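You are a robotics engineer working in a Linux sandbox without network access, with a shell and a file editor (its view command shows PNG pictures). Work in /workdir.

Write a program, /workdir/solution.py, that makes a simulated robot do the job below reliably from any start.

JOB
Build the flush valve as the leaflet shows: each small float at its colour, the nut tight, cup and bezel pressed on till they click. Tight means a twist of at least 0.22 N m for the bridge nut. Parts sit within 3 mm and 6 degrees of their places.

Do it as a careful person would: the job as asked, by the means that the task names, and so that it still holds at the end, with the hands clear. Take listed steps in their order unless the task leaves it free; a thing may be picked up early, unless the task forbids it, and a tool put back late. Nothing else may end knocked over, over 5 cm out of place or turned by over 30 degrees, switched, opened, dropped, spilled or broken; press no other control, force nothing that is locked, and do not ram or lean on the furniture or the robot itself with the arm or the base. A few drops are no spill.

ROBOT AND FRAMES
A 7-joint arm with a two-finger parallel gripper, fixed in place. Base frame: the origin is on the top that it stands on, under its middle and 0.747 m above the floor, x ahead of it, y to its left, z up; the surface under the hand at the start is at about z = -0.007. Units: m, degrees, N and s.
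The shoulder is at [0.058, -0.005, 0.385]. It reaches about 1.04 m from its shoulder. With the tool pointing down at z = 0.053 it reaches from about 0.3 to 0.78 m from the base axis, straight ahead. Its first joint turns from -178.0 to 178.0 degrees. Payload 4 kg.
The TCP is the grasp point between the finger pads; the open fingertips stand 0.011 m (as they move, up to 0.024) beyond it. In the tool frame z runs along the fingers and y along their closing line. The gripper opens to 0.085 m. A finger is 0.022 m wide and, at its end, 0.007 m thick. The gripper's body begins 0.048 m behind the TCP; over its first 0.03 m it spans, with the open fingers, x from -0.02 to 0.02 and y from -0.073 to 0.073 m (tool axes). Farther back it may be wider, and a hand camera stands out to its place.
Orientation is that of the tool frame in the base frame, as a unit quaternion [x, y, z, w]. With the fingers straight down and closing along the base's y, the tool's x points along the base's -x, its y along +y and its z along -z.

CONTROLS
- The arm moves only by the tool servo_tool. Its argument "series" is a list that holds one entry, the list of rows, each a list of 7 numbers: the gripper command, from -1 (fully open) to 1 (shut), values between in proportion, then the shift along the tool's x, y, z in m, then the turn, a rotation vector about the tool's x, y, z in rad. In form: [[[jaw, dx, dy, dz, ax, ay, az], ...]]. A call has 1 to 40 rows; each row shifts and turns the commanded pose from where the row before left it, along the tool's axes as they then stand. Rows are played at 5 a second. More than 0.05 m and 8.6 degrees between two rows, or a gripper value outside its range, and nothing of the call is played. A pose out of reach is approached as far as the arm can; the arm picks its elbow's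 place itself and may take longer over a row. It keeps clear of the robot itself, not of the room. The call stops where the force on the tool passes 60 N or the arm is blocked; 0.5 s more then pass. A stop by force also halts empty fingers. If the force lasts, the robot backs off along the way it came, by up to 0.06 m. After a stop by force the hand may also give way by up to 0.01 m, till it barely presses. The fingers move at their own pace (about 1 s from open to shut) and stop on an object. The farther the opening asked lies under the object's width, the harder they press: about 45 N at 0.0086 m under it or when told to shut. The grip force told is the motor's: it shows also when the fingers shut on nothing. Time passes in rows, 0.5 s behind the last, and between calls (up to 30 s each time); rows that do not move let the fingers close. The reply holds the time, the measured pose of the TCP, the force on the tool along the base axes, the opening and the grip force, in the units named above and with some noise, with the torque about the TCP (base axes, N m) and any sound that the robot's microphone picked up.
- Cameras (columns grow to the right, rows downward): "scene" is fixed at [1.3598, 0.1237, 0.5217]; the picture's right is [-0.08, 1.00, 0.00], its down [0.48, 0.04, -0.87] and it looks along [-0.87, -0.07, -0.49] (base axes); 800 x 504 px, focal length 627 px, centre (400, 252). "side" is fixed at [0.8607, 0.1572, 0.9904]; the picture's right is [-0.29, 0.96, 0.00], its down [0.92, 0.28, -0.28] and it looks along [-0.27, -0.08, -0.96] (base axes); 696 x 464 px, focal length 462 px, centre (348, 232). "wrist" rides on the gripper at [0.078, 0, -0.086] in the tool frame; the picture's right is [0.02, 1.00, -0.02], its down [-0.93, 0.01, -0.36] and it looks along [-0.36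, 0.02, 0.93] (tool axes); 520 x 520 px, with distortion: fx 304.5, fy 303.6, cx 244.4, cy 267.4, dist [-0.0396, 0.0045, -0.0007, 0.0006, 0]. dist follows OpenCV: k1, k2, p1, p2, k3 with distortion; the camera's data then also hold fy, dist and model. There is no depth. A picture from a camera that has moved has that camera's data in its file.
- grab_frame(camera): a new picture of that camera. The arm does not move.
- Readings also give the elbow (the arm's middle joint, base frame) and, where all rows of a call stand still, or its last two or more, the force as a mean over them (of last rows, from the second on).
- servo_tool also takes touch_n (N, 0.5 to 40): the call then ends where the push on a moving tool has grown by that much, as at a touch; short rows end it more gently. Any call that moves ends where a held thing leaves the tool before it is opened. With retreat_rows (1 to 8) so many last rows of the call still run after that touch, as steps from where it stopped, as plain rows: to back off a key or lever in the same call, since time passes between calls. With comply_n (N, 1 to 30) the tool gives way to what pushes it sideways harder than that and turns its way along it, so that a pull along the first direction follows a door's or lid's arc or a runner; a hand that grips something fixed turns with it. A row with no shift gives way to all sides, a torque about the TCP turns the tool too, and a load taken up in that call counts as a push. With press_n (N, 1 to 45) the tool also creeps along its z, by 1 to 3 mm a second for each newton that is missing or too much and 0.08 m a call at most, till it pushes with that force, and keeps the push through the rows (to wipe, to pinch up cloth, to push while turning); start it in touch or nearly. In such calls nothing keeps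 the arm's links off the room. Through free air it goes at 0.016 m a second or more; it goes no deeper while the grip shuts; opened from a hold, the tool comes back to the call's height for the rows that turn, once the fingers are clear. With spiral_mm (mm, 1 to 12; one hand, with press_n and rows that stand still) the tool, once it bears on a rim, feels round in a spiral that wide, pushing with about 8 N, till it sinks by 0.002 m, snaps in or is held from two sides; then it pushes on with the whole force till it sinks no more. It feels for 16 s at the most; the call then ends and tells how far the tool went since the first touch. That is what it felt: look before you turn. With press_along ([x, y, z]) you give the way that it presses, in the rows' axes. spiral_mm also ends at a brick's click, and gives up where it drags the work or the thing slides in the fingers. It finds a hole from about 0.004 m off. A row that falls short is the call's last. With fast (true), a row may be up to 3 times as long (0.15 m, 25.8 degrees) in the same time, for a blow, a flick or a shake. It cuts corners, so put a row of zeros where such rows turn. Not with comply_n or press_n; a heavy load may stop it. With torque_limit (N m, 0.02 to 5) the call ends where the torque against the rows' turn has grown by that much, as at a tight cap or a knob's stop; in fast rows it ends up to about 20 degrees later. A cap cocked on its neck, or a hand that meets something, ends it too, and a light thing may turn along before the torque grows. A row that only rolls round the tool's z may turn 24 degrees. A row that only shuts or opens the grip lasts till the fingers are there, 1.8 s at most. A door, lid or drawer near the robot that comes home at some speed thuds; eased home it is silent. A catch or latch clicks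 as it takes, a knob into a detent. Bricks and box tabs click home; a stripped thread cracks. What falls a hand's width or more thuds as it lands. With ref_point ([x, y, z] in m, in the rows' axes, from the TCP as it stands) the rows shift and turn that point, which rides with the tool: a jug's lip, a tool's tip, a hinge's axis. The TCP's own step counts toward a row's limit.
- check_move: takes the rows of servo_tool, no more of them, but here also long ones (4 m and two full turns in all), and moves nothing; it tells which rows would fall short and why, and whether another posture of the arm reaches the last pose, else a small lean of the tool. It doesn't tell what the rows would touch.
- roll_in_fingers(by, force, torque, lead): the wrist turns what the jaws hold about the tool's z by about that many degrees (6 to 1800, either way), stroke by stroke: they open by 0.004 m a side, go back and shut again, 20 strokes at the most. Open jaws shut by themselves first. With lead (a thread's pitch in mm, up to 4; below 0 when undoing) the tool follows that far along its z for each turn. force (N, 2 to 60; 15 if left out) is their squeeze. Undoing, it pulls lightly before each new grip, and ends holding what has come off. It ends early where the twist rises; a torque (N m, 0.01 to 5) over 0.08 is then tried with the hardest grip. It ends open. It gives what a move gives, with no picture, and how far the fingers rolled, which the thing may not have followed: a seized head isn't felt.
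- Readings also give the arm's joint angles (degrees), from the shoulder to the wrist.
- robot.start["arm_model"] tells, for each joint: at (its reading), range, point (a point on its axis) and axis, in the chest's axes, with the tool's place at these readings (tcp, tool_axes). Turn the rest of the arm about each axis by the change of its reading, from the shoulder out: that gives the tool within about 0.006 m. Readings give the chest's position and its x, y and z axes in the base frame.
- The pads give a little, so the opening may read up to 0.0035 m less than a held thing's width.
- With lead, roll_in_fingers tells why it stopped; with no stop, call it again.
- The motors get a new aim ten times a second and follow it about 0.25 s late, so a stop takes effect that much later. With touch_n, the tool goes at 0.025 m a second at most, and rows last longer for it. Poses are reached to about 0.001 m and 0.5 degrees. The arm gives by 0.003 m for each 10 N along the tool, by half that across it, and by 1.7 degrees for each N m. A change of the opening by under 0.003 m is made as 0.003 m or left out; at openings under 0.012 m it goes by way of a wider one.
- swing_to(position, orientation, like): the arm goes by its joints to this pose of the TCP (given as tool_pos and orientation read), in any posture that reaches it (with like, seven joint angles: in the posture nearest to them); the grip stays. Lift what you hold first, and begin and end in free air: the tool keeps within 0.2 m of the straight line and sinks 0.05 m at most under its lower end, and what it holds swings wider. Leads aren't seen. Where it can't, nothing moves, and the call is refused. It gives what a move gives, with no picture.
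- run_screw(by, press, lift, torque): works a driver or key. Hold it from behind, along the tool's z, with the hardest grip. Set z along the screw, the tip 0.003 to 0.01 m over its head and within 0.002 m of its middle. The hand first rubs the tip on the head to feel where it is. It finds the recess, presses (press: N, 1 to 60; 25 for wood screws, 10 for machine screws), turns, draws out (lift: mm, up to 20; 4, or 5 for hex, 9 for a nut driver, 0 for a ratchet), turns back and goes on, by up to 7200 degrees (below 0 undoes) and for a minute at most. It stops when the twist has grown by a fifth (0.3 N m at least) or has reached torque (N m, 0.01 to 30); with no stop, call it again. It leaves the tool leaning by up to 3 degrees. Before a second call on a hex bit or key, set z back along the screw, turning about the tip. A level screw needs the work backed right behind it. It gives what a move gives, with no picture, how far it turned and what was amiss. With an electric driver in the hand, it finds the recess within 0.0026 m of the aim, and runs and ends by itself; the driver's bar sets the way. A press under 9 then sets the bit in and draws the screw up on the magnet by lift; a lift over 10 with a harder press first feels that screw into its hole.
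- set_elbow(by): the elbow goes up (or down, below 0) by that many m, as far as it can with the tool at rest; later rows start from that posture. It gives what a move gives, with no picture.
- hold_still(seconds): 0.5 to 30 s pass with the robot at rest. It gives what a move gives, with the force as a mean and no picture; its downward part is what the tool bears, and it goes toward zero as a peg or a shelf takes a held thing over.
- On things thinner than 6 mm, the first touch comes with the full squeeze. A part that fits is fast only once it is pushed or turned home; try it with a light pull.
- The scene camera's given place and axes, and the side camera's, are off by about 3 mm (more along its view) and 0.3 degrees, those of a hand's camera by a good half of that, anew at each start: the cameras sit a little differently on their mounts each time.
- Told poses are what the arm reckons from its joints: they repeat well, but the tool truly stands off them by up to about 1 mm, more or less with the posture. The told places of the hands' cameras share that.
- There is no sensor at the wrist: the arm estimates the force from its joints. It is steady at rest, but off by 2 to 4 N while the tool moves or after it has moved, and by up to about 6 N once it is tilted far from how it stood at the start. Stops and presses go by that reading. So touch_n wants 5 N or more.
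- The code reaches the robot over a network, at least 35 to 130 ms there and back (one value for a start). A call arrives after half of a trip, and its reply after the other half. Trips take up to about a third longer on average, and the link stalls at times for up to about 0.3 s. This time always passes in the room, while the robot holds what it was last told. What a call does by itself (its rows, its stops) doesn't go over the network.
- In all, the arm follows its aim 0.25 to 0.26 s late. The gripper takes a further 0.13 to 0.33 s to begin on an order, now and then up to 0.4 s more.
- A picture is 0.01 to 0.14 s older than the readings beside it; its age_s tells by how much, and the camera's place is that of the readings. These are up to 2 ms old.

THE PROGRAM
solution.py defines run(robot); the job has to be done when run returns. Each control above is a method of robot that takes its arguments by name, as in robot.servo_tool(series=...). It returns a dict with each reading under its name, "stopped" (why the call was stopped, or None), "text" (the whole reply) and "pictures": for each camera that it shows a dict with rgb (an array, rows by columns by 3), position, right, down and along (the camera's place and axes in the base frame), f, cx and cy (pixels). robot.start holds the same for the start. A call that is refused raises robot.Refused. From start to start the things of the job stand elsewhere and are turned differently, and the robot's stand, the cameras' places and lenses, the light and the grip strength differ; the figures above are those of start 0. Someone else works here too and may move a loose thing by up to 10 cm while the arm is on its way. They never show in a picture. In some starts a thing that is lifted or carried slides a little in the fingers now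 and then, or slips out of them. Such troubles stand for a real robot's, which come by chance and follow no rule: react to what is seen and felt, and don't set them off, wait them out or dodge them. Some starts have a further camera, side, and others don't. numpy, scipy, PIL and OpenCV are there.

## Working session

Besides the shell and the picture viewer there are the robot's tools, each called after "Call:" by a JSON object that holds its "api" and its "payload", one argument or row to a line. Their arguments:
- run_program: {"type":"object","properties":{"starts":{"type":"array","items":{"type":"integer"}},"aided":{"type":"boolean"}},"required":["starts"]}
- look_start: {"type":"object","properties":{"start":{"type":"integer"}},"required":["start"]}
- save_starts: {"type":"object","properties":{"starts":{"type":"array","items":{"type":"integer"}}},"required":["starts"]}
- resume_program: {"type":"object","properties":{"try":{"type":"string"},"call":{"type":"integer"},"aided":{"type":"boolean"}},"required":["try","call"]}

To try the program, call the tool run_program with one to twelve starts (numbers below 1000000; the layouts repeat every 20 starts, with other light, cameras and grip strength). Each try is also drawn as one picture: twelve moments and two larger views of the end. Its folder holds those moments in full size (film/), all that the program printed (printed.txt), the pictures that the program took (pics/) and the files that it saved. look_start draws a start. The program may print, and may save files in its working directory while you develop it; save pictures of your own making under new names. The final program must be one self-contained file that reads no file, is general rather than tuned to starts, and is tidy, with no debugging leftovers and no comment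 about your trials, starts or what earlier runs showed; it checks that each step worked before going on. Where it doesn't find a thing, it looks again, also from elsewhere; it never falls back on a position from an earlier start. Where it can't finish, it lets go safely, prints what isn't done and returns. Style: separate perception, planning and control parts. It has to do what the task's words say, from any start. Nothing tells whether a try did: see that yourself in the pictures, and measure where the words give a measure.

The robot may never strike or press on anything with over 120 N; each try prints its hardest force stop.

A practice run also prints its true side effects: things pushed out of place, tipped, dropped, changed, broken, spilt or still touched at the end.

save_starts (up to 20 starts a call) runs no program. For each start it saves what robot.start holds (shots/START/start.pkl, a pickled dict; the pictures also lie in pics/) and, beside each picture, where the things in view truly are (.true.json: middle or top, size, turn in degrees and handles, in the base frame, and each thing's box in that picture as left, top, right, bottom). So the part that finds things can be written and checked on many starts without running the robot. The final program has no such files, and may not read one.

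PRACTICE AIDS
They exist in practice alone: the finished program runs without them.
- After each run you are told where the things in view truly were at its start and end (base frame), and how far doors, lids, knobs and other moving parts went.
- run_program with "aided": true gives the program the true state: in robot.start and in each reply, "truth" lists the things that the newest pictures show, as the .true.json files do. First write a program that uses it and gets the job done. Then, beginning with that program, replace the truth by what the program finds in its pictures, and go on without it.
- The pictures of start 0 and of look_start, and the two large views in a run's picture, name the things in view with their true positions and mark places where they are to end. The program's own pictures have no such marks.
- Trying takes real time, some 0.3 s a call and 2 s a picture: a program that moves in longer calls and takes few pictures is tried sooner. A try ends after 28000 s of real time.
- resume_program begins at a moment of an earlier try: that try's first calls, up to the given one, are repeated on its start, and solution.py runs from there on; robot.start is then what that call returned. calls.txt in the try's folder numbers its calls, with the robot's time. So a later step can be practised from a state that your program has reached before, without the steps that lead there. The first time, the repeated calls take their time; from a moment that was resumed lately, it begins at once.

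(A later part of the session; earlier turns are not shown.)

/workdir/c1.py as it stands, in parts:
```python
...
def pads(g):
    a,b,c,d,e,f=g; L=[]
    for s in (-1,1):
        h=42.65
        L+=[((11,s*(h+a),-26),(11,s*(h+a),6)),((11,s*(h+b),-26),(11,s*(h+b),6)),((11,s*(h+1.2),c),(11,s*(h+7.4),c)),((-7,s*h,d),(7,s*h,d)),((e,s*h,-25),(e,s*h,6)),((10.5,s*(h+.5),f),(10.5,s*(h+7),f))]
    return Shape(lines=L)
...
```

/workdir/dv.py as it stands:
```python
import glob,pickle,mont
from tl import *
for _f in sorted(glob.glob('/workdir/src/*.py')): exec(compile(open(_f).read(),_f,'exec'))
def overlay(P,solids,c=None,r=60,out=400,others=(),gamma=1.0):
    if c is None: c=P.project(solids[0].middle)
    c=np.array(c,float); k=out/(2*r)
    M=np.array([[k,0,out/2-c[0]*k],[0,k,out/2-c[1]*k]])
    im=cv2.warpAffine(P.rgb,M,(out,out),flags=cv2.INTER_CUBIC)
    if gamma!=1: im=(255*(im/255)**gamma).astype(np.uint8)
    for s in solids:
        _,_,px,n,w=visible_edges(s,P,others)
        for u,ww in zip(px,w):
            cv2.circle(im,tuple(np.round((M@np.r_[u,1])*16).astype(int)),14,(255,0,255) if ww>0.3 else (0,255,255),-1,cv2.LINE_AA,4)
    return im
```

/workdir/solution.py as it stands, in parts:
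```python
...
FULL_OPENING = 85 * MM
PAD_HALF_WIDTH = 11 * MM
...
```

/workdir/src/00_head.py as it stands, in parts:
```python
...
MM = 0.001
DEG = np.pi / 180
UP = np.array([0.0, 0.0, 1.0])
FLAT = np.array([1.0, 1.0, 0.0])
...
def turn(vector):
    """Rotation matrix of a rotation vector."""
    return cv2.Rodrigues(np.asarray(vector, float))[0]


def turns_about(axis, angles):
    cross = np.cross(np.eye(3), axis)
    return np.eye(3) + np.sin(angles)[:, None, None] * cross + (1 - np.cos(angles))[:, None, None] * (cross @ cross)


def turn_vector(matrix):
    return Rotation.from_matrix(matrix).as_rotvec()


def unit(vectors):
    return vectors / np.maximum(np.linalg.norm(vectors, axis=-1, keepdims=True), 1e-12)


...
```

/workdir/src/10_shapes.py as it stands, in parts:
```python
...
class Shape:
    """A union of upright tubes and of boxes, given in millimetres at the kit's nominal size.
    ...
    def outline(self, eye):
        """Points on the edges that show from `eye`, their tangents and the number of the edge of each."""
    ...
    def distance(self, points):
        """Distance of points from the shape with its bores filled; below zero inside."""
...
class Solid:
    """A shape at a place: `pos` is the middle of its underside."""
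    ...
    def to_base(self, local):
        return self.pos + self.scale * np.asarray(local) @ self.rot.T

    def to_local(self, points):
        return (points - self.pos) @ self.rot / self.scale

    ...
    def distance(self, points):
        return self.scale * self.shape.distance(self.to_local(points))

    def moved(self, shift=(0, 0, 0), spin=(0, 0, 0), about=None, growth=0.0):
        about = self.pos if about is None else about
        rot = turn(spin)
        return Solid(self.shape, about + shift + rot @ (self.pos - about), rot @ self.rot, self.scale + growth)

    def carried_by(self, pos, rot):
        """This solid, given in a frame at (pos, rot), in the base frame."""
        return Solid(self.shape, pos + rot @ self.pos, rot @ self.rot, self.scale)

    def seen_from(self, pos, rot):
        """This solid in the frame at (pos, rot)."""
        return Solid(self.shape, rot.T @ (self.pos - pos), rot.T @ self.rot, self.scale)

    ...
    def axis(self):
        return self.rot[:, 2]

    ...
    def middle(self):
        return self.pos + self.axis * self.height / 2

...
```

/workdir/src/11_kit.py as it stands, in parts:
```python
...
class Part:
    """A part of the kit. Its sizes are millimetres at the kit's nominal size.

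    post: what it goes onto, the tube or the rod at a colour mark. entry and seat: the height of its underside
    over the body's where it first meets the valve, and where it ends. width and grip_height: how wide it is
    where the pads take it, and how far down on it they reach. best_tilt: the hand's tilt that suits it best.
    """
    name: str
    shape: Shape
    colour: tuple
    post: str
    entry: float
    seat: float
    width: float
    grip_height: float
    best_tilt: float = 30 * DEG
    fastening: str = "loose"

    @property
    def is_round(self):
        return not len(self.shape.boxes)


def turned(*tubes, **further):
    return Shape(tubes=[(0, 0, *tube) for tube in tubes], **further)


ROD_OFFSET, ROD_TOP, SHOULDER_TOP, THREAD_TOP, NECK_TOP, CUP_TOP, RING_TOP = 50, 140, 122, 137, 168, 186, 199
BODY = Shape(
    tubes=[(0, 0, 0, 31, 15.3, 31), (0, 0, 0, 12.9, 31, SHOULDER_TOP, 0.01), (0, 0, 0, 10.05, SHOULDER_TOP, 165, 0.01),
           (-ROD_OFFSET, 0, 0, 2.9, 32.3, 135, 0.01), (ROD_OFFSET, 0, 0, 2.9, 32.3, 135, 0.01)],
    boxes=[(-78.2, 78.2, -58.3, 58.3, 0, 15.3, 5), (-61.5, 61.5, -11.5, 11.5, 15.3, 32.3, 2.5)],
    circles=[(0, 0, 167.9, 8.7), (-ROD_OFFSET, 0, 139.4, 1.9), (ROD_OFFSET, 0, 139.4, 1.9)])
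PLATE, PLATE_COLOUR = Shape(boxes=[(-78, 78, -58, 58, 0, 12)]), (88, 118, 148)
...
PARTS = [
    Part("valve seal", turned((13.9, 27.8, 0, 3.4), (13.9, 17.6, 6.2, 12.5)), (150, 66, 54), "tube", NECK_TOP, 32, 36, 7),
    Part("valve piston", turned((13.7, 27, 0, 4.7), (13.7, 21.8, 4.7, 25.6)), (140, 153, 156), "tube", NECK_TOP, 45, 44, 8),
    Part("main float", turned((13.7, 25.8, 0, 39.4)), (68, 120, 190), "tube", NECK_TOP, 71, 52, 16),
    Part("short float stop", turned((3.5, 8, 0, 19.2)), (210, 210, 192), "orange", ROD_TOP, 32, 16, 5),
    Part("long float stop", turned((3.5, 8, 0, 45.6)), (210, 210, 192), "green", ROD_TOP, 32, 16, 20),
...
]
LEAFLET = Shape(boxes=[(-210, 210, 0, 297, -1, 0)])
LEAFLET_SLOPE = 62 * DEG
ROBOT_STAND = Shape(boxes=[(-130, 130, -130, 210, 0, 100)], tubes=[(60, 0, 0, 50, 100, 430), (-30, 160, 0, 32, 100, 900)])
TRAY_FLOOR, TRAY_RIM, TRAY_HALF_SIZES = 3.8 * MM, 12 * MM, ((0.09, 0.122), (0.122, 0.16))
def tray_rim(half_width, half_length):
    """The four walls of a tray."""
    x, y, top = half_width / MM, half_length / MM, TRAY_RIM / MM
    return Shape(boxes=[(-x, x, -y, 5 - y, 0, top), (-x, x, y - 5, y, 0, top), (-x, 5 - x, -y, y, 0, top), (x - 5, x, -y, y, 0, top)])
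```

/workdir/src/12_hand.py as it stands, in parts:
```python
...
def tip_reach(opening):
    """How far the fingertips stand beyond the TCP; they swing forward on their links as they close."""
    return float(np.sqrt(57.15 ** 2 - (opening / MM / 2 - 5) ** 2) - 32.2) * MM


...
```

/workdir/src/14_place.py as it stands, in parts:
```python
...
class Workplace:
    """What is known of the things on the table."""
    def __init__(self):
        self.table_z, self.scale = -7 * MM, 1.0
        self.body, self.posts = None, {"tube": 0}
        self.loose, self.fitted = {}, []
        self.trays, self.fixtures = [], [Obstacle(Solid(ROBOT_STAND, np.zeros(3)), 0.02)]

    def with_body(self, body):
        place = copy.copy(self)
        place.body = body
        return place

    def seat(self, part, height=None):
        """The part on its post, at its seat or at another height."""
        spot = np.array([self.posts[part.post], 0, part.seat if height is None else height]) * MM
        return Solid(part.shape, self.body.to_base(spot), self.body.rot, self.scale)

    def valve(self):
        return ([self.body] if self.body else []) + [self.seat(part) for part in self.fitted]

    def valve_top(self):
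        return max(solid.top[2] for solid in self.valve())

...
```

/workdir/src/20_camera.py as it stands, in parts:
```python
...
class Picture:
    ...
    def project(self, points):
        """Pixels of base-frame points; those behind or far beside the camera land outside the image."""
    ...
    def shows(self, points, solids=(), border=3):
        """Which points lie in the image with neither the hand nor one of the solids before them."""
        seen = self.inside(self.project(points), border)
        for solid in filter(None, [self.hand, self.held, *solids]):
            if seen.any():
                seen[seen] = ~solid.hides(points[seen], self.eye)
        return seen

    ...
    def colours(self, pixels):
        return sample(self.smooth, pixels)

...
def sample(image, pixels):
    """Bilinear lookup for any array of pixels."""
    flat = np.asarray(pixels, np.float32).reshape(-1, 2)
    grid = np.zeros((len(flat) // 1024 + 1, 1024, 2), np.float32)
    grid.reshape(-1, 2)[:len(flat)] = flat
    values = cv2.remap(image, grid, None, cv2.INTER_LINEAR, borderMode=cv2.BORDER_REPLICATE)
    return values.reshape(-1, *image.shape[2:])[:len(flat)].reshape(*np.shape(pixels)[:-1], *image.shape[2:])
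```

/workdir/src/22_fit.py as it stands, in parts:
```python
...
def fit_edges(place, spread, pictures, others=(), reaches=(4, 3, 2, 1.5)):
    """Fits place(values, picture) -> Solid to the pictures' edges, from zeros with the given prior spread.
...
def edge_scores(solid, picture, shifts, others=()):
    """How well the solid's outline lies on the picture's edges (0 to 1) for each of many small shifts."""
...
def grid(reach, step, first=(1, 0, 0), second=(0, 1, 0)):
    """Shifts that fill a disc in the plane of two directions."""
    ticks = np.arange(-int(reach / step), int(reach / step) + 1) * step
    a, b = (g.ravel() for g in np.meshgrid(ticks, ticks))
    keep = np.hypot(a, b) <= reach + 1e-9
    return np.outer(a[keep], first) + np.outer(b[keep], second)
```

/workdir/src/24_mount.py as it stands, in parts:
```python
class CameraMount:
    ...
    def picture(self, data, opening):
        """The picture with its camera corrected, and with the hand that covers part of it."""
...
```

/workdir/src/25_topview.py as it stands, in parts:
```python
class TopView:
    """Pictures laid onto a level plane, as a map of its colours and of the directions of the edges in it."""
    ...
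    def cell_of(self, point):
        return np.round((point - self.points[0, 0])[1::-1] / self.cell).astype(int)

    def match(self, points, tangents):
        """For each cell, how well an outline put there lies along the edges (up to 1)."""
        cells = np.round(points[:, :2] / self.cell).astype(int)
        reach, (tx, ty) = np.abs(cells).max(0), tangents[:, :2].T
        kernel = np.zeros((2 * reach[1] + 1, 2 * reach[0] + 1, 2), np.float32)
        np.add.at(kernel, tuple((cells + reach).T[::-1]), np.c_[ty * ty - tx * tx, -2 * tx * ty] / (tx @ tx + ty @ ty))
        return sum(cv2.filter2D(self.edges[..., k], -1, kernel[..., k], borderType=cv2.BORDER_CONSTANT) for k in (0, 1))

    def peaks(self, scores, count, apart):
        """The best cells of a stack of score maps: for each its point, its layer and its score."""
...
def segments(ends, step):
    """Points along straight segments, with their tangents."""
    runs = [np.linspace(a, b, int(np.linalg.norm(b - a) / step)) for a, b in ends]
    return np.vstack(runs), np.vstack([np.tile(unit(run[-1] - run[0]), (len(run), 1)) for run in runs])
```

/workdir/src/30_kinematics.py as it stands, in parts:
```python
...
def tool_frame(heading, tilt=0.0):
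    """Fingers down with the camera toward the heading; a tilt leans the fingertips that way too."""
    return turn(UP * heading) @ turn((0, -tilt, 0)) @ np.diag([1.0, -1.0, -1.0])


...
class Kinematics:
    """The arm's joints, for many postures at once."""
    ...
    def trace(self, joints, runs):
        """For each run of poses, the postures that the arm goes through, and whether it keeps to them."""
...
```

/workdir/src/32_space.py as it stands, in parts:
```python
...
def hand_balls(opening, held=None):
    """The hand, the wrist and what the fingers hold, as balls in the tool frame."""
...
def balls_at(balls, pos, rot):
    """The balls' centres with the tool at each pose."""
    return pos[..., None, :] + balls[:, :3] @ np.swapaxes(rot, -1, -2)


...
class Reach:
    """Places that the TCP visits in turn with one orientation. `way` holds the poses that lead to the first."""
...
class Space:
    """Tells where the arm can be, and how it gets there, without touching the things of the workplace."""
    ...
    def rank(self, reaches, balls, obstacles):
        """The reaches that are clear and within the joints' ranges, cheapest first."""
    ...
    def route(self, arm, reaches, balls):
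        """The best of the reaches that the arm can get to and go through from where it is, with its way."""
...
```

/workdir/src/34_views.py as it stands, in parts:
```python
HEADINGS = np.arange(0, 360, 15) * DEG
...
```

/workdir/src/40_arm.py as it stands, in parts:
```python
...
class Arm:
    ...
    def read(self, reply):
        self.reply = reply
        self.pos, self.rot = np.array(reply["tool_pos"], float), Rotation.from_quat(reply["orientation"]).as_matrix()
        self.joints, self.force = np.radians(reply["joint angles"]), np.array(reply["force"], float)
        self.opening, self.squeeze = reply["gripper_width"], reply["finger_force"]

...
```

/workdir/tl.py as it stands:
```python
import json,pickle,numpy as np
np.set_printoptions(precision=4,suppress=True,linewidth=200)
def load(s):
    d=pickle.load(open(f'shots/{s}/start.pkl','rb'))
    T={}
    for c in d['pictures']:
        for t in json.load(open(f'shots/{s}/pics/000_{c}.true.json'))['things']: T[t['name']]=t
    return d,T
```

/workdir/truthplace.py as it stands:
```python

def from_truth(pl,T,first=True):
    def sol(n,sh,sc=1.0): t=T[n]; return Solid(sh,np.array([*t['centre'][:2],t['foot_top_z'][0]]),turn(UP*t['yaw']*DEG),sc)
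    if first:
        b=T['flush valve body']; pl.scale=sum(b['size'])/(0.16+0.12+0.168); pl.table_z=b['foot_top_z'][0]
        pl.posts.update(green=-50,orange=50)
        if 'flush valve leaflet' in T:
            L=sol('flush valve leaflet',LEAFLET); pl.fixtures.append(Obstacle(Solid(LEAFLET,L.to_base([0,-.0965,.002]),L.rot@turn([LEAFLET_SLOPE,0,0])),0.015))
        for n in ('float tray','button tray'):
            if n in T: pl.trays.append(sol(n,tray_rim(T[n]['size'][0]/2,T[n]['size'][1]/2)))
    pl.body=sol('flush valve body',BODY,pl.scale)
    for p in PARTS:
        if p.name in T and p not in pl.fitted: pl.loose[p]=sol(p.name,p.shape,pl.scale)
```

View /workdir/v/a.png

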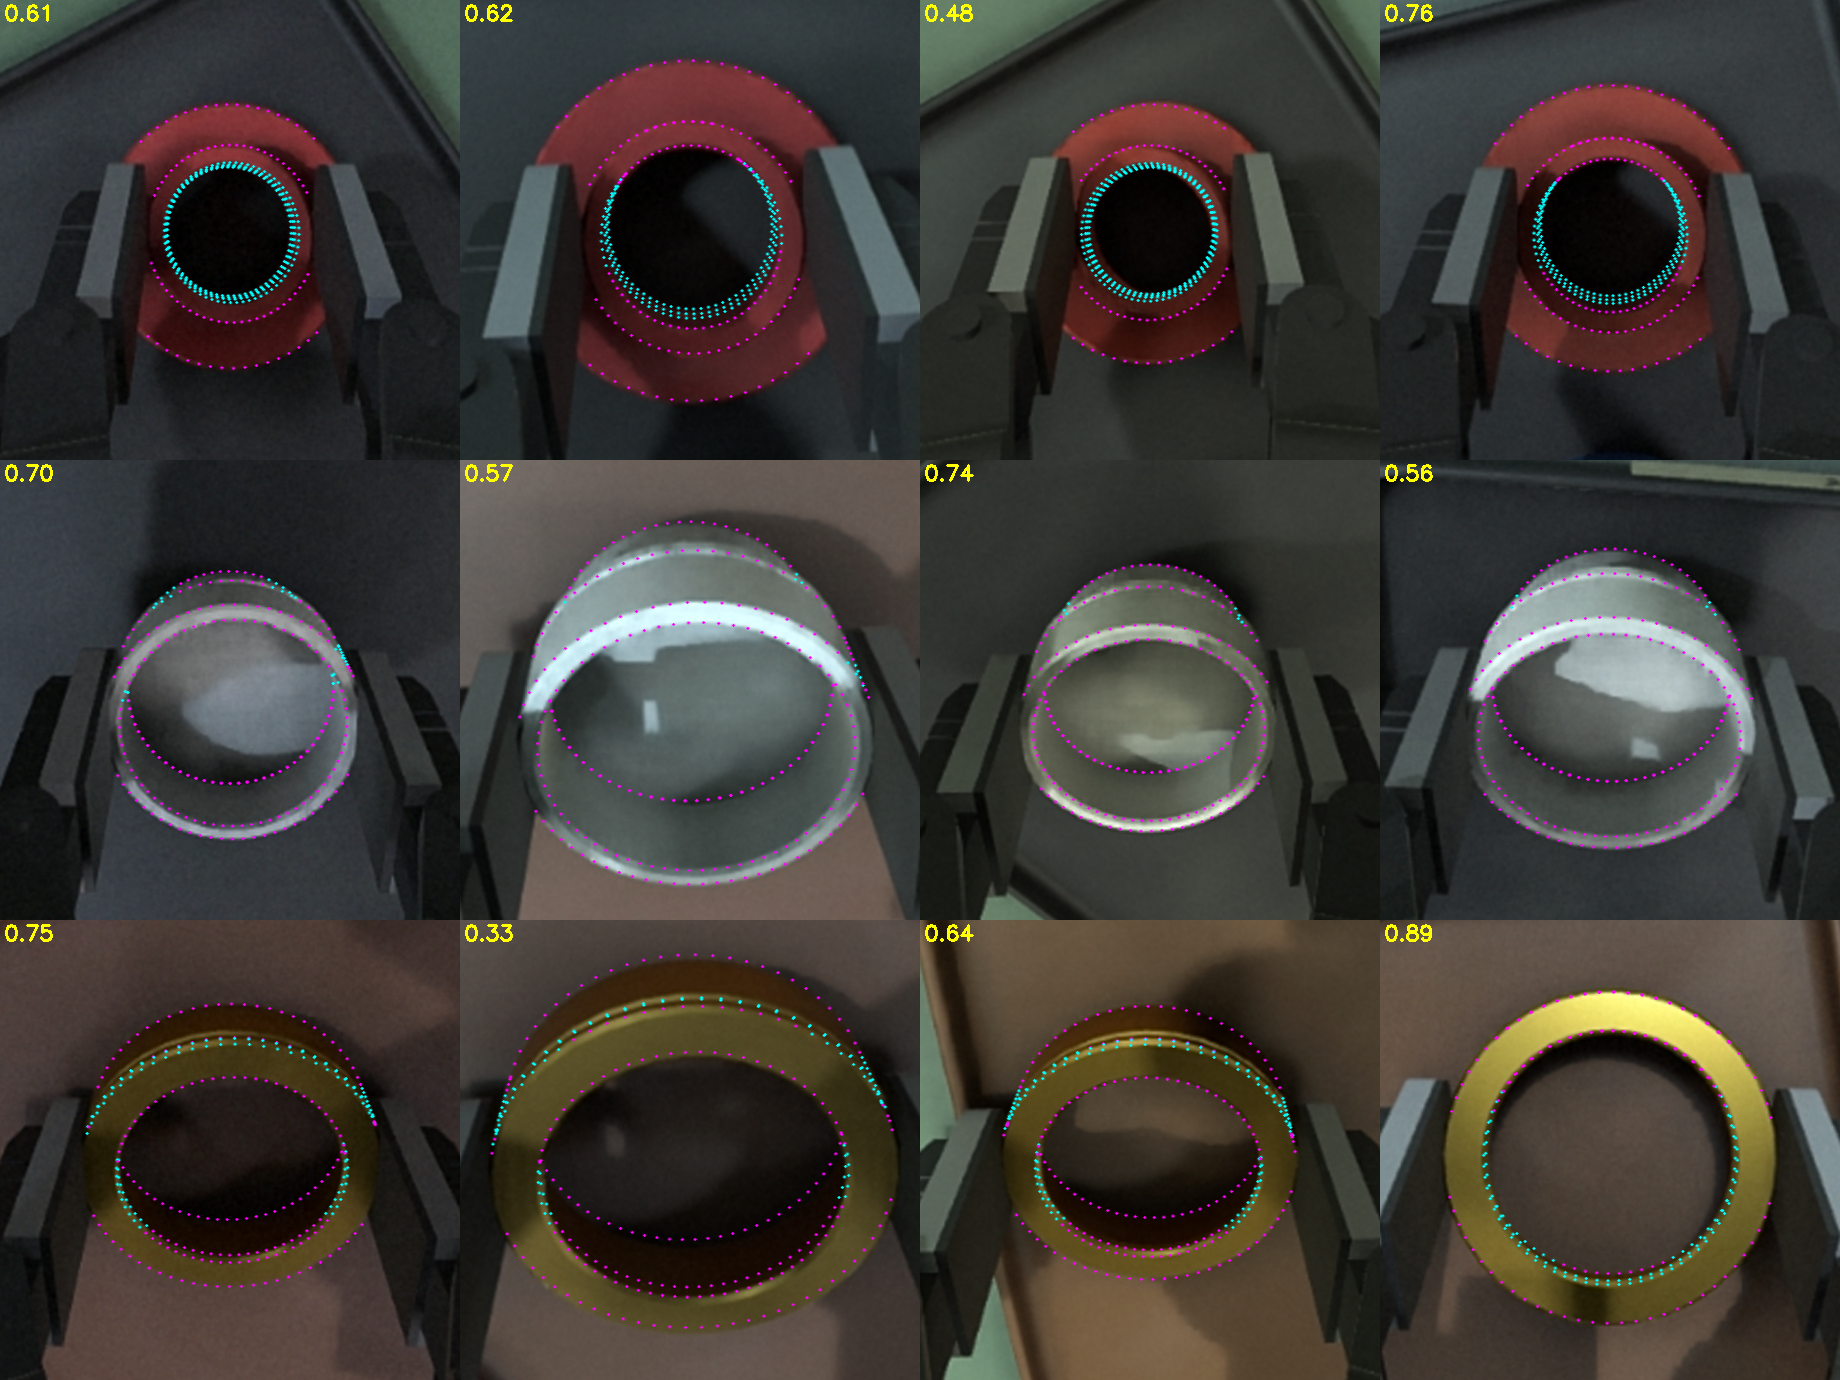

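```bash
cd /workdir && python3 - <<'E'
p='src/11_kit.py'; s=open(p).read()
s=s.replace("(13.9, 17.6, 6.2, 12.5)","(13.9, 17.6, 3.4, 12.5)")
s=s.replace("LEAFLET = Shape(boxes=[(-210, 210, 0, 297, -1, 0)])","LEAFLET = Shape(boxes=[(-210, 210, 0, 297, -1, 0), (-190, 190, 0, 210, -140, 0)])")
s=s.replace('''        return not len(self.shape.boxes)
''','''        return not len(self.shape.boxes)

    @property
    def fits_either_way_up(self):
        return len(self.shape.tubes) < 2
''')
s=s.replace(''']
LEAFLET = ''',''']
SEAL, CUP, RING_BUTTON, CENTRE_BUTTON, BEZEL = PARTS[0], *PARTS[-4:]
# The parts that go into or over another part rather than onto the body.
GUIDES = {RING_BUTTON: CUP, CENTRE_BUTTON: RING_BUTTON, BEZEL: CUP}
LEAFLET = ''')
open(p,'w').write(s)
p='src/14_place.py'; s=open(p).read()
s=s.replace('''    def seat(self''','''    def ground(self, point):
        """The height of what lies under a point: a tray's floor or the table."""
        in_tray = any((np.abs(tray.to_local(point)) < tray.shape.boxes.max((0, 2)))[:2].all() for tray in self.trays)
        return self.table_z + TRAY_FLOOR * in_tray

    def seat(self''')
s=s.replace("self.loose, self.fitted = {}, []","self.loose, self.last_seen, self.fitted = {}, {}, []")
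open(p,'w').write(s)
p='src/10_shapes.py'; s=open(p).read()
s=s.replace('''    @property
    def yaw(self):''','''    @property
    def lean(self):
        """The angle between the axis and the vertical."""
        return float(np.arccos(np.clip(self.axis[2], -1, 1)))

    @property
    def highest(self):
        return self.middle[2] + abs(self.axis[2]) * self.height / 2 + np.sin(self.lean) * self.radius

    @property
    def yaw(self):''')
open(p,'w').write(s)
E
cat > src/26_find.py <<'E'


FOUND, STILL_THERE = 0.62, 0.45
REACH_AREA = (-0.35, -1.05), (1.1, 1.05)
WIDE_REACHES = (6, 5, 4, 3, 2, 1.5)


def half_turn(step):
    return np.arange(0, 180, step) * DEG


def colour_doubt(solid, colour, pictures, others=()):
    """How much (from 0 up) the solid's colour in the pictures speaks against its being the thing of that colour."""
    core = solid.to_base(solid.shape.core())
    seen = np.vstack([picture.colours(picture.project(core[picture.shows(core, others)])) for picture in pictures])
    angle = np.arccos(min(unit(np.median(seen, 0) + 8) @ unit(np.add(colour, 8.0)), 1)) if len(seen) else 0.0
    return max(angle - 13 * DEG, angle / 20) / (20 * DEG)


def share_in_view(solid, pictures, others=()):
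    core = solid.to_base(solid.shape.core())
    return max(picture.shows(core, others, border=8).mean() for picture in pictures)


def refine(solid, pictures, others=(), across=2 * MM, height=0.5 * MM, lean=0.0, growth=0.0, reaches=(4, 3, 2, 1.5)):
    """The solid moved to where the pictures show it, within the given freedoms, and the fit."""
    yaw = 3 * DEG if len(solid.shape.boxes) or abs(solid.axis[2]) < 0.9 else 0.0

    def place(values, _=None):
        return solid.moved(values[:3], values[3:6], solid.middle, values[6])

    fit = fit_edges(place, [across, across, height, lean, lean, yaw, growth], pictures, others, reaches)
    return place(fit.values), fit


def best_shift(solid, pictures, shifts, others=()):
    return solid.moved(shifts[sum(edge_scores(solid, picture, shifts, others) for picture in pictures).argmax()])


def paper_contrast(picture, poses, inner, outer):
    """For each pose (x, y, yaw), how much whiter the picture is at the inner points than at the outer ones."""
    whiteness = np.log(cv2.morphologyEx(picture.smooth.min(-1), cv2.MORPH_CLOSE, np.ones((11, 11))) + 10)
    shifts, rots = (poses * FLAT)[:, None], turns_about(UP, -poses[:, 2])
    inner, outer = (picture.project(points @ rots + shifts) for points in (inner, outer))
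    steps = np.clip((sample(whiteness, inner) - sample(whiteness, outer)) / 0.3, -1, 1) - 0.3
    return (steps * sample(picture.clear, inner) * sample(picture.clear, outer)).mean(1)


def find_leaflet(pictures, table_z):
    """The sloping leaflet, or None. The best of many poses are narrowed down to where its border shows."""
    sheet = Solid(LEAFLET, UP * (table_z + 2 * MM), turn((LEAFLET_SLOPE, 0, 0)))
    (left, right), (bottom, top), _ = LEAFLET.boxes[0]
    corners = np.array([(left, bottom, 0), (right, bottom, 0), (right, top, 0), (left, top, 0)])
    sides = [(a + (b - a) / 8, b + (a - b) / 8) for a, b in zip(corners, np.roll(corners, -1, 0))]
    border, tangents = segments(sides, 0.05)
    poses = np.vstack([grid(0.8, 0.04) + (0.3, 0, yaw) for yaw in np.arange(0, 360, 10) * DEG])
    nudges = np.vstack([grid(1, 0.5) + UP * yaw for yaw in np.linspace(-4, 4, 5)])
    for margin in (40 * MM, 25 * MM, 14 * MM, 8 * MM, 4 * MM):
        inner, outer = (sheet.to_base(border + side * margin * np.cross(tangents, UP)) for side in (-1, 1))
        scores = sum(paper_contrast(picture, poses, inner, outer) for picture in pictures)
        best = poses[np.argsort(-scores)[:150]]
        poses = (best[:, None] + margin * nudges).reshape(-1, 3)
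    return sheet.moved(best[0] * FLAT, best[0] * UP) if scores.max() > 0.2 else None


def find_trays(view, yaws, count):
    """Likely trays in a view at the height of their rims, each with its score."""
    def sides(yaw, half_gap, half_length):
        ends = [[(side * x, -half_length, 0), (side * x, half_length, 0)] for side in (-1, 1) for x in (half_gap, half_gap - 4 * MM)]
        return view.match(*segments(np.array(ends) @ turn(-UP * yaw), view.cell))

    widths, lengths = (np.arange(low, high, view.cell) for low, high in TRAY_HALF_SIZES)
    scores, sizes = [], []
    for yaw in yaws:
        long = np.array([sides(yaw, width, lengths[0] - 0.01) for width in widths])
        short = np.array([sides(yaw + np.pi / 2, length, widths[0] - 0.01) for length in lengths])
        scores.append((long.max(0) + short.max(0)) / 2)
        sizes.append(np.uint8([long.argmax(0), short.argmax(0)]))
    trays = []
    for point, layer, score in view.peaks(scores, count, 2 * widths[0]):
        width, length = sizes[layer][(..., *view.cell_of(point))]
        rim = tray_rim(widths[width], lengths[length])
        trays.append((Solid(rim, point - UP * TRAY_RIM, turn(UP * yaws[layer])), score))
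    return trays


def find_body(pictures, place, area):
    """The valve's body, or None. When it is first found, its size and the table's height are measured too."""
    known = place.body is not None
    view = TopView(pictures, area, place.table_z + PLATE.height, 3 * MM)
    guesses = [guess for scale in ([place.scale] if known else [0.93, 0.98, 1.03, 1.08])
               for guess in view.search(Solid(PLATE, UP * place.table_z, scale=scale), half_turn(4), 4)]
    guesses.sort(key=lambda guess: colour_doubt(guess[0], PLATE_COLOUR, pictures) - guess[1])
    best, best_support = None, STILL_THERE
    for plate, _ in guesses[:4]:
        body = replace(plate, shape=BODY)
        if known and body.rot[:, 0] @ place.body.rot[:, 0] < 0:
            body = body.moved(spin=UP * np.pi)
        fitted, freedom = place.with_body(body).valve()[1:], {} if known else {"height": 5 * MM, "growth": 0.03}
        body = best_shift(body, pictures, grid(6 * MM, MM), fitted)
        body, fit = refine(body, pictures, fitted, 4 * MM, reaches=WIDE_REACHES, **freedom)
        if fit.support > best_support:
            best, best_support = body, fit.support
    return best


def read_marks(body, picture):
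    """How much redder the mark at the body's +x end is than the one at its -x end; 0 where they don't show."""
    xs, zs = (ticks.ravel() for ticks in np.meshgrid(np.linspace(-5, 5, 5), np.linspace(21, 27, 4)))
    side, redness = np.sign(body.to_local(picture.eye)[1]), []
    for end in (-ROD_OFFSET, ROD_OFFSET):
        patch = body.to_base(np.c_[end + xs, 0 * xs + 12 * side, zs] * MM)
        if not picture.shows(patch).all():
            return 0.0
        red, green, _ = picture.colours(picture.project(patch)).mean(0)
        redness.append((red - green) / (red + green))
    return redness[1] - redness[0]


def rest_poses(part, scale, fallen):
    """How a part may rest over the origin: the solid, the height of its clearest edges and the yaws to try."""
    upright = Solid(part.shape, np.zeros(3), scale=scale)
    poses = [(upright, upright.height, [0.0] if part.is_round else half_turn(4))]
    if fallen and part.is_round:
        lying = upright.moved(UP * upright.radius - upright.middle, (0, np.pi / 2, 0), upright.middle)
        poses.append((lying, upright.radius, half_turn(10)))
        if not part.fits_either_way_up:
            poses.append((lying, upright.radius, half_turn(10) + np.pi))
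            poses.append((upright.moved(spin=(0, np.pi, 0), about=upright.middle), upright.height, [0.0]))
    return poses


def part_sightings(part, pictures, place, area, others, fallen):
    """Places in the area where the part seems to rest, each with its merit."""
    level = place.table_z + TRAY_FLOOR / 2
    for pose, height, yaws in rest_poses(part, place.scale, fallen):
        for guess, score in TopView(pictures, area, level + height, 1.2 * MM).search(pose.moved(UP * level), yaws, 3 + 3 * fallen):
            if score < (0.25 if fallen else 0.45) or any(overlap(guess, other) for other in others):
                continue
            guess = guess.moved(UP * (place.ground(guess.middle) - level))
            solid, fit = refine(best_shift(guess, pictures, grid(4 * MM, 0.8 * MM), others), pictures, others)
            if fallen and fit.support < 0.75:
                leaning, loose_fit = refine(solid, pictures, others, 4 * MM, 4 * MM, 10 * DEG, reaches=WIDE_REACHES * 2)
                if loose_fit.support > fit.support + 0.15:
                    solid, fit = leaning, loose_fit
            if share_in_view(solid, pictures, others) > 0.5:
                yield fit.support - colour_doubt(solid, part.colour, pictures, others), solid


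def overlap(solid, other):
    """Whether two things can't both be where they are said to be."""
    spots = np.linspace(solid.middle, solid.middle * FLAT + other.middle * UP, 4)
    return other.distance(spots).min() < 6 * MM


def update_parts(place, pictures, area, parts, fallen=()):
    """Brings the places of the loose parts up to date; those in `fallen` are looked for on any face."""
    confirmed = {}
    for part, solid in list(place.loose.items()):
        others = place.valve() + [other for other in place.loose.values() if other is not solid]
        if share_in_view(solid, pictures, others) > 0.8:
            solid, fit = refine(solid, pictures, others, height=0.2 * MM)
            if fit.support - colour_doubt(solid, part.colour, pictures, others) > STILL_THERE:
                confirmed[part] = solid
            else:
                place.last_seen[part] = place.loose.pop(part).middle
    others = place.valve() + list(confirmed.values())
    sightings = [(*sighting, part) for part in parts if part not in confirmed
                 for sighting in part_sightings(part, pictures, place, area, others, part in fallen)]
    for merit, solid, part in sorted(sightings, key=lambda sighting: -sighting[0]):
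        if merit > FOUND and part not in confirmed and not any(overlap(solid, other) for other in confirmed.values()):
            confirmed[part] = solid
    place.loose.update(confirmed)
    return confirmed


def measure_body(place, pictures):
    """The body where nearby pictures show it, and the fit.

    The camera is known best near the fingers, so a small turn of the whole view about them is fitted along.
    """
    def placed(values):
        return place.body.moved(values[:3], UP * values[3])

    def seen(values, picture):
        return placed(values).moved(spin=values[4:], about=picture.hand.pos)

    fit = fit_edges(seen, [2 * MM, 2 * MM, 0.3 * MM, 1.5 * DEG] + [0.05 * DEG] * 3, pictures, place.valve()[1:], WIDE_REACHES)
    return placed(fit.values), fit


def fit_in_hand(held, picture, freedom=1.0):
    """A held solid (tool frame) slid and swung between the pads to where the picture shows it, and the fit."""
    def slid(values):
        return held.moved(values[:3], (0, values[3], 0), held.middle)

    bare = copy.copy(picture)
    bare.held = None
    fit = fit_edges(lambda values, _: slid(values).carried_by(picture.hand.pos, picture.hand.rot),
                    np.array([MM, 0.2 * MM, MM, 1.5 * DEG]) * freedom, [bare], reaches=WIDE_REACHES[-4 if freedom < 2 else 0:])
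    return slid(fit.values), fit


class Hold:
    """A part between the pads. `solid` is its place in the tool frame, kept up to date if it slides."""

    def __init__(self, part, solid, picture):
        self.part, self.solid = part, solid.seen_from(picture.hand.pos, picture.hand.rot)
        self.looks, fit = fit_in_hand(self.solid, picture)
        self.support = fit.support

    def check(self, picture):
        """Compares the part with how it looked before. Returns whether it has slid."""
        looks, fit = fit_in_hand(self.looks, picture)
        if fit.support < 0.8 * self.support:
            looks, fit = max([(looks, fit), *self.search(picture)], key=lambda found: found[1].support)
        before, now = (solid.carried_by(picture.hand.pos, picture.hand.rot) for solid in (self.looks, looks))
        rim = before.shape.outline(before.to_local(picture.eye))[0]
        if np.linalg.norm(picture.project(now.to_base(rim)) - picture.project(before.to_base(rim)), axis=1).mean() < 0.9:
            return False
        swing = turn_vector(looks.rot @ self.looks.rot.T)
        self.solid, self.looks = self.solid.moved(looks.middle - self.looks.middle, swing, self.solid.middle), looks
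        return True

    def search(self, picture):
        bare, hand = copy.copy(picture), picture.hand
        bare.held = None
        for swing in np.arange(-30, 31, 6) * DEG:
            guess = self.looks.moved(spin=(0, swing, 0), about=self.looks.middle).carried_by(hand.pos, hand.rot)
            guess = best_shift(guess, [bare], grid(14 * MM, 0.8 * MM, hand.rot[:, 0], hand.rot[:, 2]))
            looks, fit = fit_in_hand(guess.seen_from(hand.pos, hand.rot), picture, 2.0)
            yield looks, replace(fit, support=0.85 * fit.support)


def find_on_post(part, pictures, place):
    """The part where it sits on its post, be that at its seat or stuck higher up, and the fit."""
    others = [place.seat(other) for other in place.fitted if other is not part] + [place.body]
    heights = np.arange(part.seat, part.entry + 3, 2.0)
    scores = [sum(edge_scores(place.seat(part, height), picture, grid(1.6 * MM, 0.8 * MM), others) for picture in pictures).max()
              for height in heights]
    found = [refine(place.seat(part), pictures, others, MM, MM, 0.5 * DEG)]
    for height in heights[np.argsort(scores)[-3:]]:
        solid, fit = refine(place.seat(part, height), pictures, others, 2 * MM, 3 * MM, 6 * DEG, reaches=WIDE_REACHES * 2)
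        found.append((solid, replace(fit, support=0.85 * fit.support)))
    return max(found, key=lambda each: each[1].support)
E
cat > src/36_grasps.py <<'E'


TILTS, LYING_TILTS = np.array([-30, -20, -10, 0, 10, 20, 30, 38, 45]) * DEG, np.array([-55, -45, -35, 50, 60, 70]) * DEG
PICK_GAP, RELEASE_GAP, HOVER = 6 * MM, 4 * MM, 0.08


def jaw_opening(part, scale, gap=0.0):
    return min(part.width * MM * scale + 2 * gap, FULL_OPENING)


def working_hand(part, scale, gap):
    """The room that the hand takes up between holding the part and standing open around it."""
    return np.unique(np.r_[hand_balls(jaw_opening(part, scale)), hand_balls(jaw_opening(part, scale, gap))], axis=0)


def holding(part, scale, tilt, lying=False):
    """The part in the tool frame when a hand with that tilt to its axis takes it.

    On a lying part the pads must not stand out beyond its side, which rests on the ground.
    """
    rot, side = tool_frame(0, tilt), np.copysign(PAD_HALF_WIDTH, tilt)
    corner = rot @ (-side, 0, tip_reach(jaw_opening(part, scale)))
    offset, height = PAD_HALF_WIDTH * (np.cos(tilt) - abs(np.sin(tilt))), part.grip_height * MM * scale
    if lying:
        offset = max(offset, 2 * PAD_HALF_WIDTH * np.cos(tilt) - jaw_opening(part, scale) / 2 + 2.5 * MM, 0)
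        height = min(height, part.shape.height * scale - 9 * MM - offset * abs(np.tan(tilt)))
    return Solid(part.shape, corner + (np.sign(side) * offset, 0, -height), scale=scale).seen_from(np.zeros(3), rot)


def tool_pose(grasp, solid):
    """The tool's pose that puts what it holds at the solid's place."""
    rot = solid.rot @ grasp.rot.T
    return solid.pos - rot @ grasp.pos, rot


def spun(part, solid, flips=False):
    """The solid turned in the ways that leave it looking the same."""
    ends = [solid] + [solid.moved(spin=solid.rot[:, 0] * np.pi, about=solid.middle)] * (flips and part.fits_either_way_up)
    return [end.moved(spin=end.axis * angle) for end in ends for angle in (HEADINGS if part.is_round else (0, np.pi))]


def nearest_tool_pose(part, grasp, solid, rot):
    """Of the tool poses that put a held part at the solid's place, the one turned least from `rot`."""
    now = grasp.carried_by(np.zeros(3), rot)
    solid = max(spun(part, solid, flips=True), key=lambda each: (each.rot * now.rot).sum())
    if part.is_round:
        solid = solid.moved(spin=solid.axis * (turn_vector(now.rot @ solid.rot.T) @ solid.axis))
    return tool_pose(grasp, solid)


def plan_placings(space, part, grasp):
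    """Ways to put a held part on its post, best first.

    Each path has two places to sight the post from, the place over it and the lowest that the hand can reach.
    """
    place, reaches = space.place, []
    balls, obstacles = working_hand(part, place.scale, RELEASE_GAP), place.obstacles(part, 2 * MM)
    lifts = np.linspace(1, 0, 24) ** 1.5 * (part.entry - part.seat + 5) * MM * place.scale
    engaged = lifts <= (lifts[0] - 13 * MM if part.fastening == "loose" else 0)
    for seat in spun(part, place.seat(part)):
        pos, rot = tool_pose(grasp, seat)
        room = np.minimum.accumulate(space.room(pos + lifts[:, None] * UP, rot, balls, obstacles))
        lowest = min((balls_at(balls, pos, rot)[:, 2] - balls[:, 3]).min(), seat.pos[2])
        for least in (0.0, 3 * MM):
            if (engaged & (room > least)).any():
                slide, over = lifts[room > least].min(), pos + lifts[0] * UP
                back, aside = unit(np.cross(rot[:, 1], UP)), unit(rot[:, 1] * FLAT)
                above = pos + UP * (place.valve_top() + 0.02 - lowest)
                sights = [above + 0.05 * back + side * 0.04 * aside for side in (-1, 1)]
                reaches.append(Reach(np.array([*sights, over, pos + slide * UP]), rot, (slide / 0.035) ** 2, grasp=grasp))
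    return space.rank(reaches, balls, obstacles)


def from_above(pos):
    return pos + np.linspace(HOVER, 0, 5)[:, None] * UP


def plan_picks(space, part):
    """Ways to take a loose part that also let the hand put it on its post, best first."""
    place, reaches = space.place, []
    lying = place.loose[part].lean > 45 * DEG
    for tilt in LYING_TILTS if lying else TILTS:
        grasp = holding(part, place.scale, tilt, lying)
        placings = plan_placings(space, part, grasp)
        for solid in spun(part, place.loose[part], flips=lying) if placings else ():
            pos, rot = tool_pose(grasp, solid)
            cost = placings[0].cost + abs(tilt - part.best_tilt) / (15 * DEG) + 10 * abs(rot[2, 1])
            reaches.append(Reach(from_above(pos), rot, cost, grasp=grasp))
    return space.rank(reaches, working_hand(part, place.scale, PICK_GAP), place.obstacles(part))
E
cat > p1.py <<'E'
from dv import *
import time,sys,types
exec(open('truthplace.py').read())
for s in map(int,sys.argv[1:]):
    d,T=load(s); T={**load(s%100)[1],**load(s%100+100)[1],**T}; pl=Workplace(); from_truth(pl,T); K=Kinematics(d); S=Space(K,pl); out=[]; t=time.time()
    A=types.SimpleNamespace(joints=np.radians(d['joint angles']),aim_pos=np.array(d['tool_pos']),aim_rot=Rotation.from_quat(d['orientation']).as_matrix())
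    def go(R,balls):
        r=S.route(A,R,balls)
        if r is None: return None
        A.joints=K.trace(A.joints,[r.way])[0][0][-1]; A.aim_pos,A.aim_rot=r.path[0],r.rot; return r
    for p in PARTS:
        R=plan_picks(S,p)
        if not R: out.append('  NONE   ')
        else:
            r=go(R,hand_balls(0.06)); del pl.loose[p]
            P=r and go(plan_placings(S,p,r.grasp),hand_balls(0.04,r.grasp))
            if not P: out.append(' NOROUTE%d'%bool(r))
            else:
                tilt=np.degrees(np.arcsin(r.rot[2,0])); slide=(P.grasp.carried_by(P.path[-1],P.rot).pos[2]-pl.seat(p).pos[2])/MM
                out.append('%3.0f/%2.0f/%2.0f'%(tilt,slide,r.cost))
        pl.loose.pop(p,0); pl.fitted.append(p)
    print('%2d'%s,' '.join(out),'%.0fs'%(time.time()-t),flush=True)
E
export OMP_NUM_THREADS=1 OPENBLAS_NUM_THREADS=1; (python3 p1.py 0 1 2 3 4 5 6 7 8 9 > v/p1a.txt 2>&1 &  python3 p1.py 10 11 12 13 14 15 16 17 18 19 > v/p1b.txt 2>&1; wait); cat v/p1a.txt v/p1b.txt
```

```text
Still running in the background as job /tmp/bash_jobs.1000/a6f6e47e7b50 (pid 3455).
```

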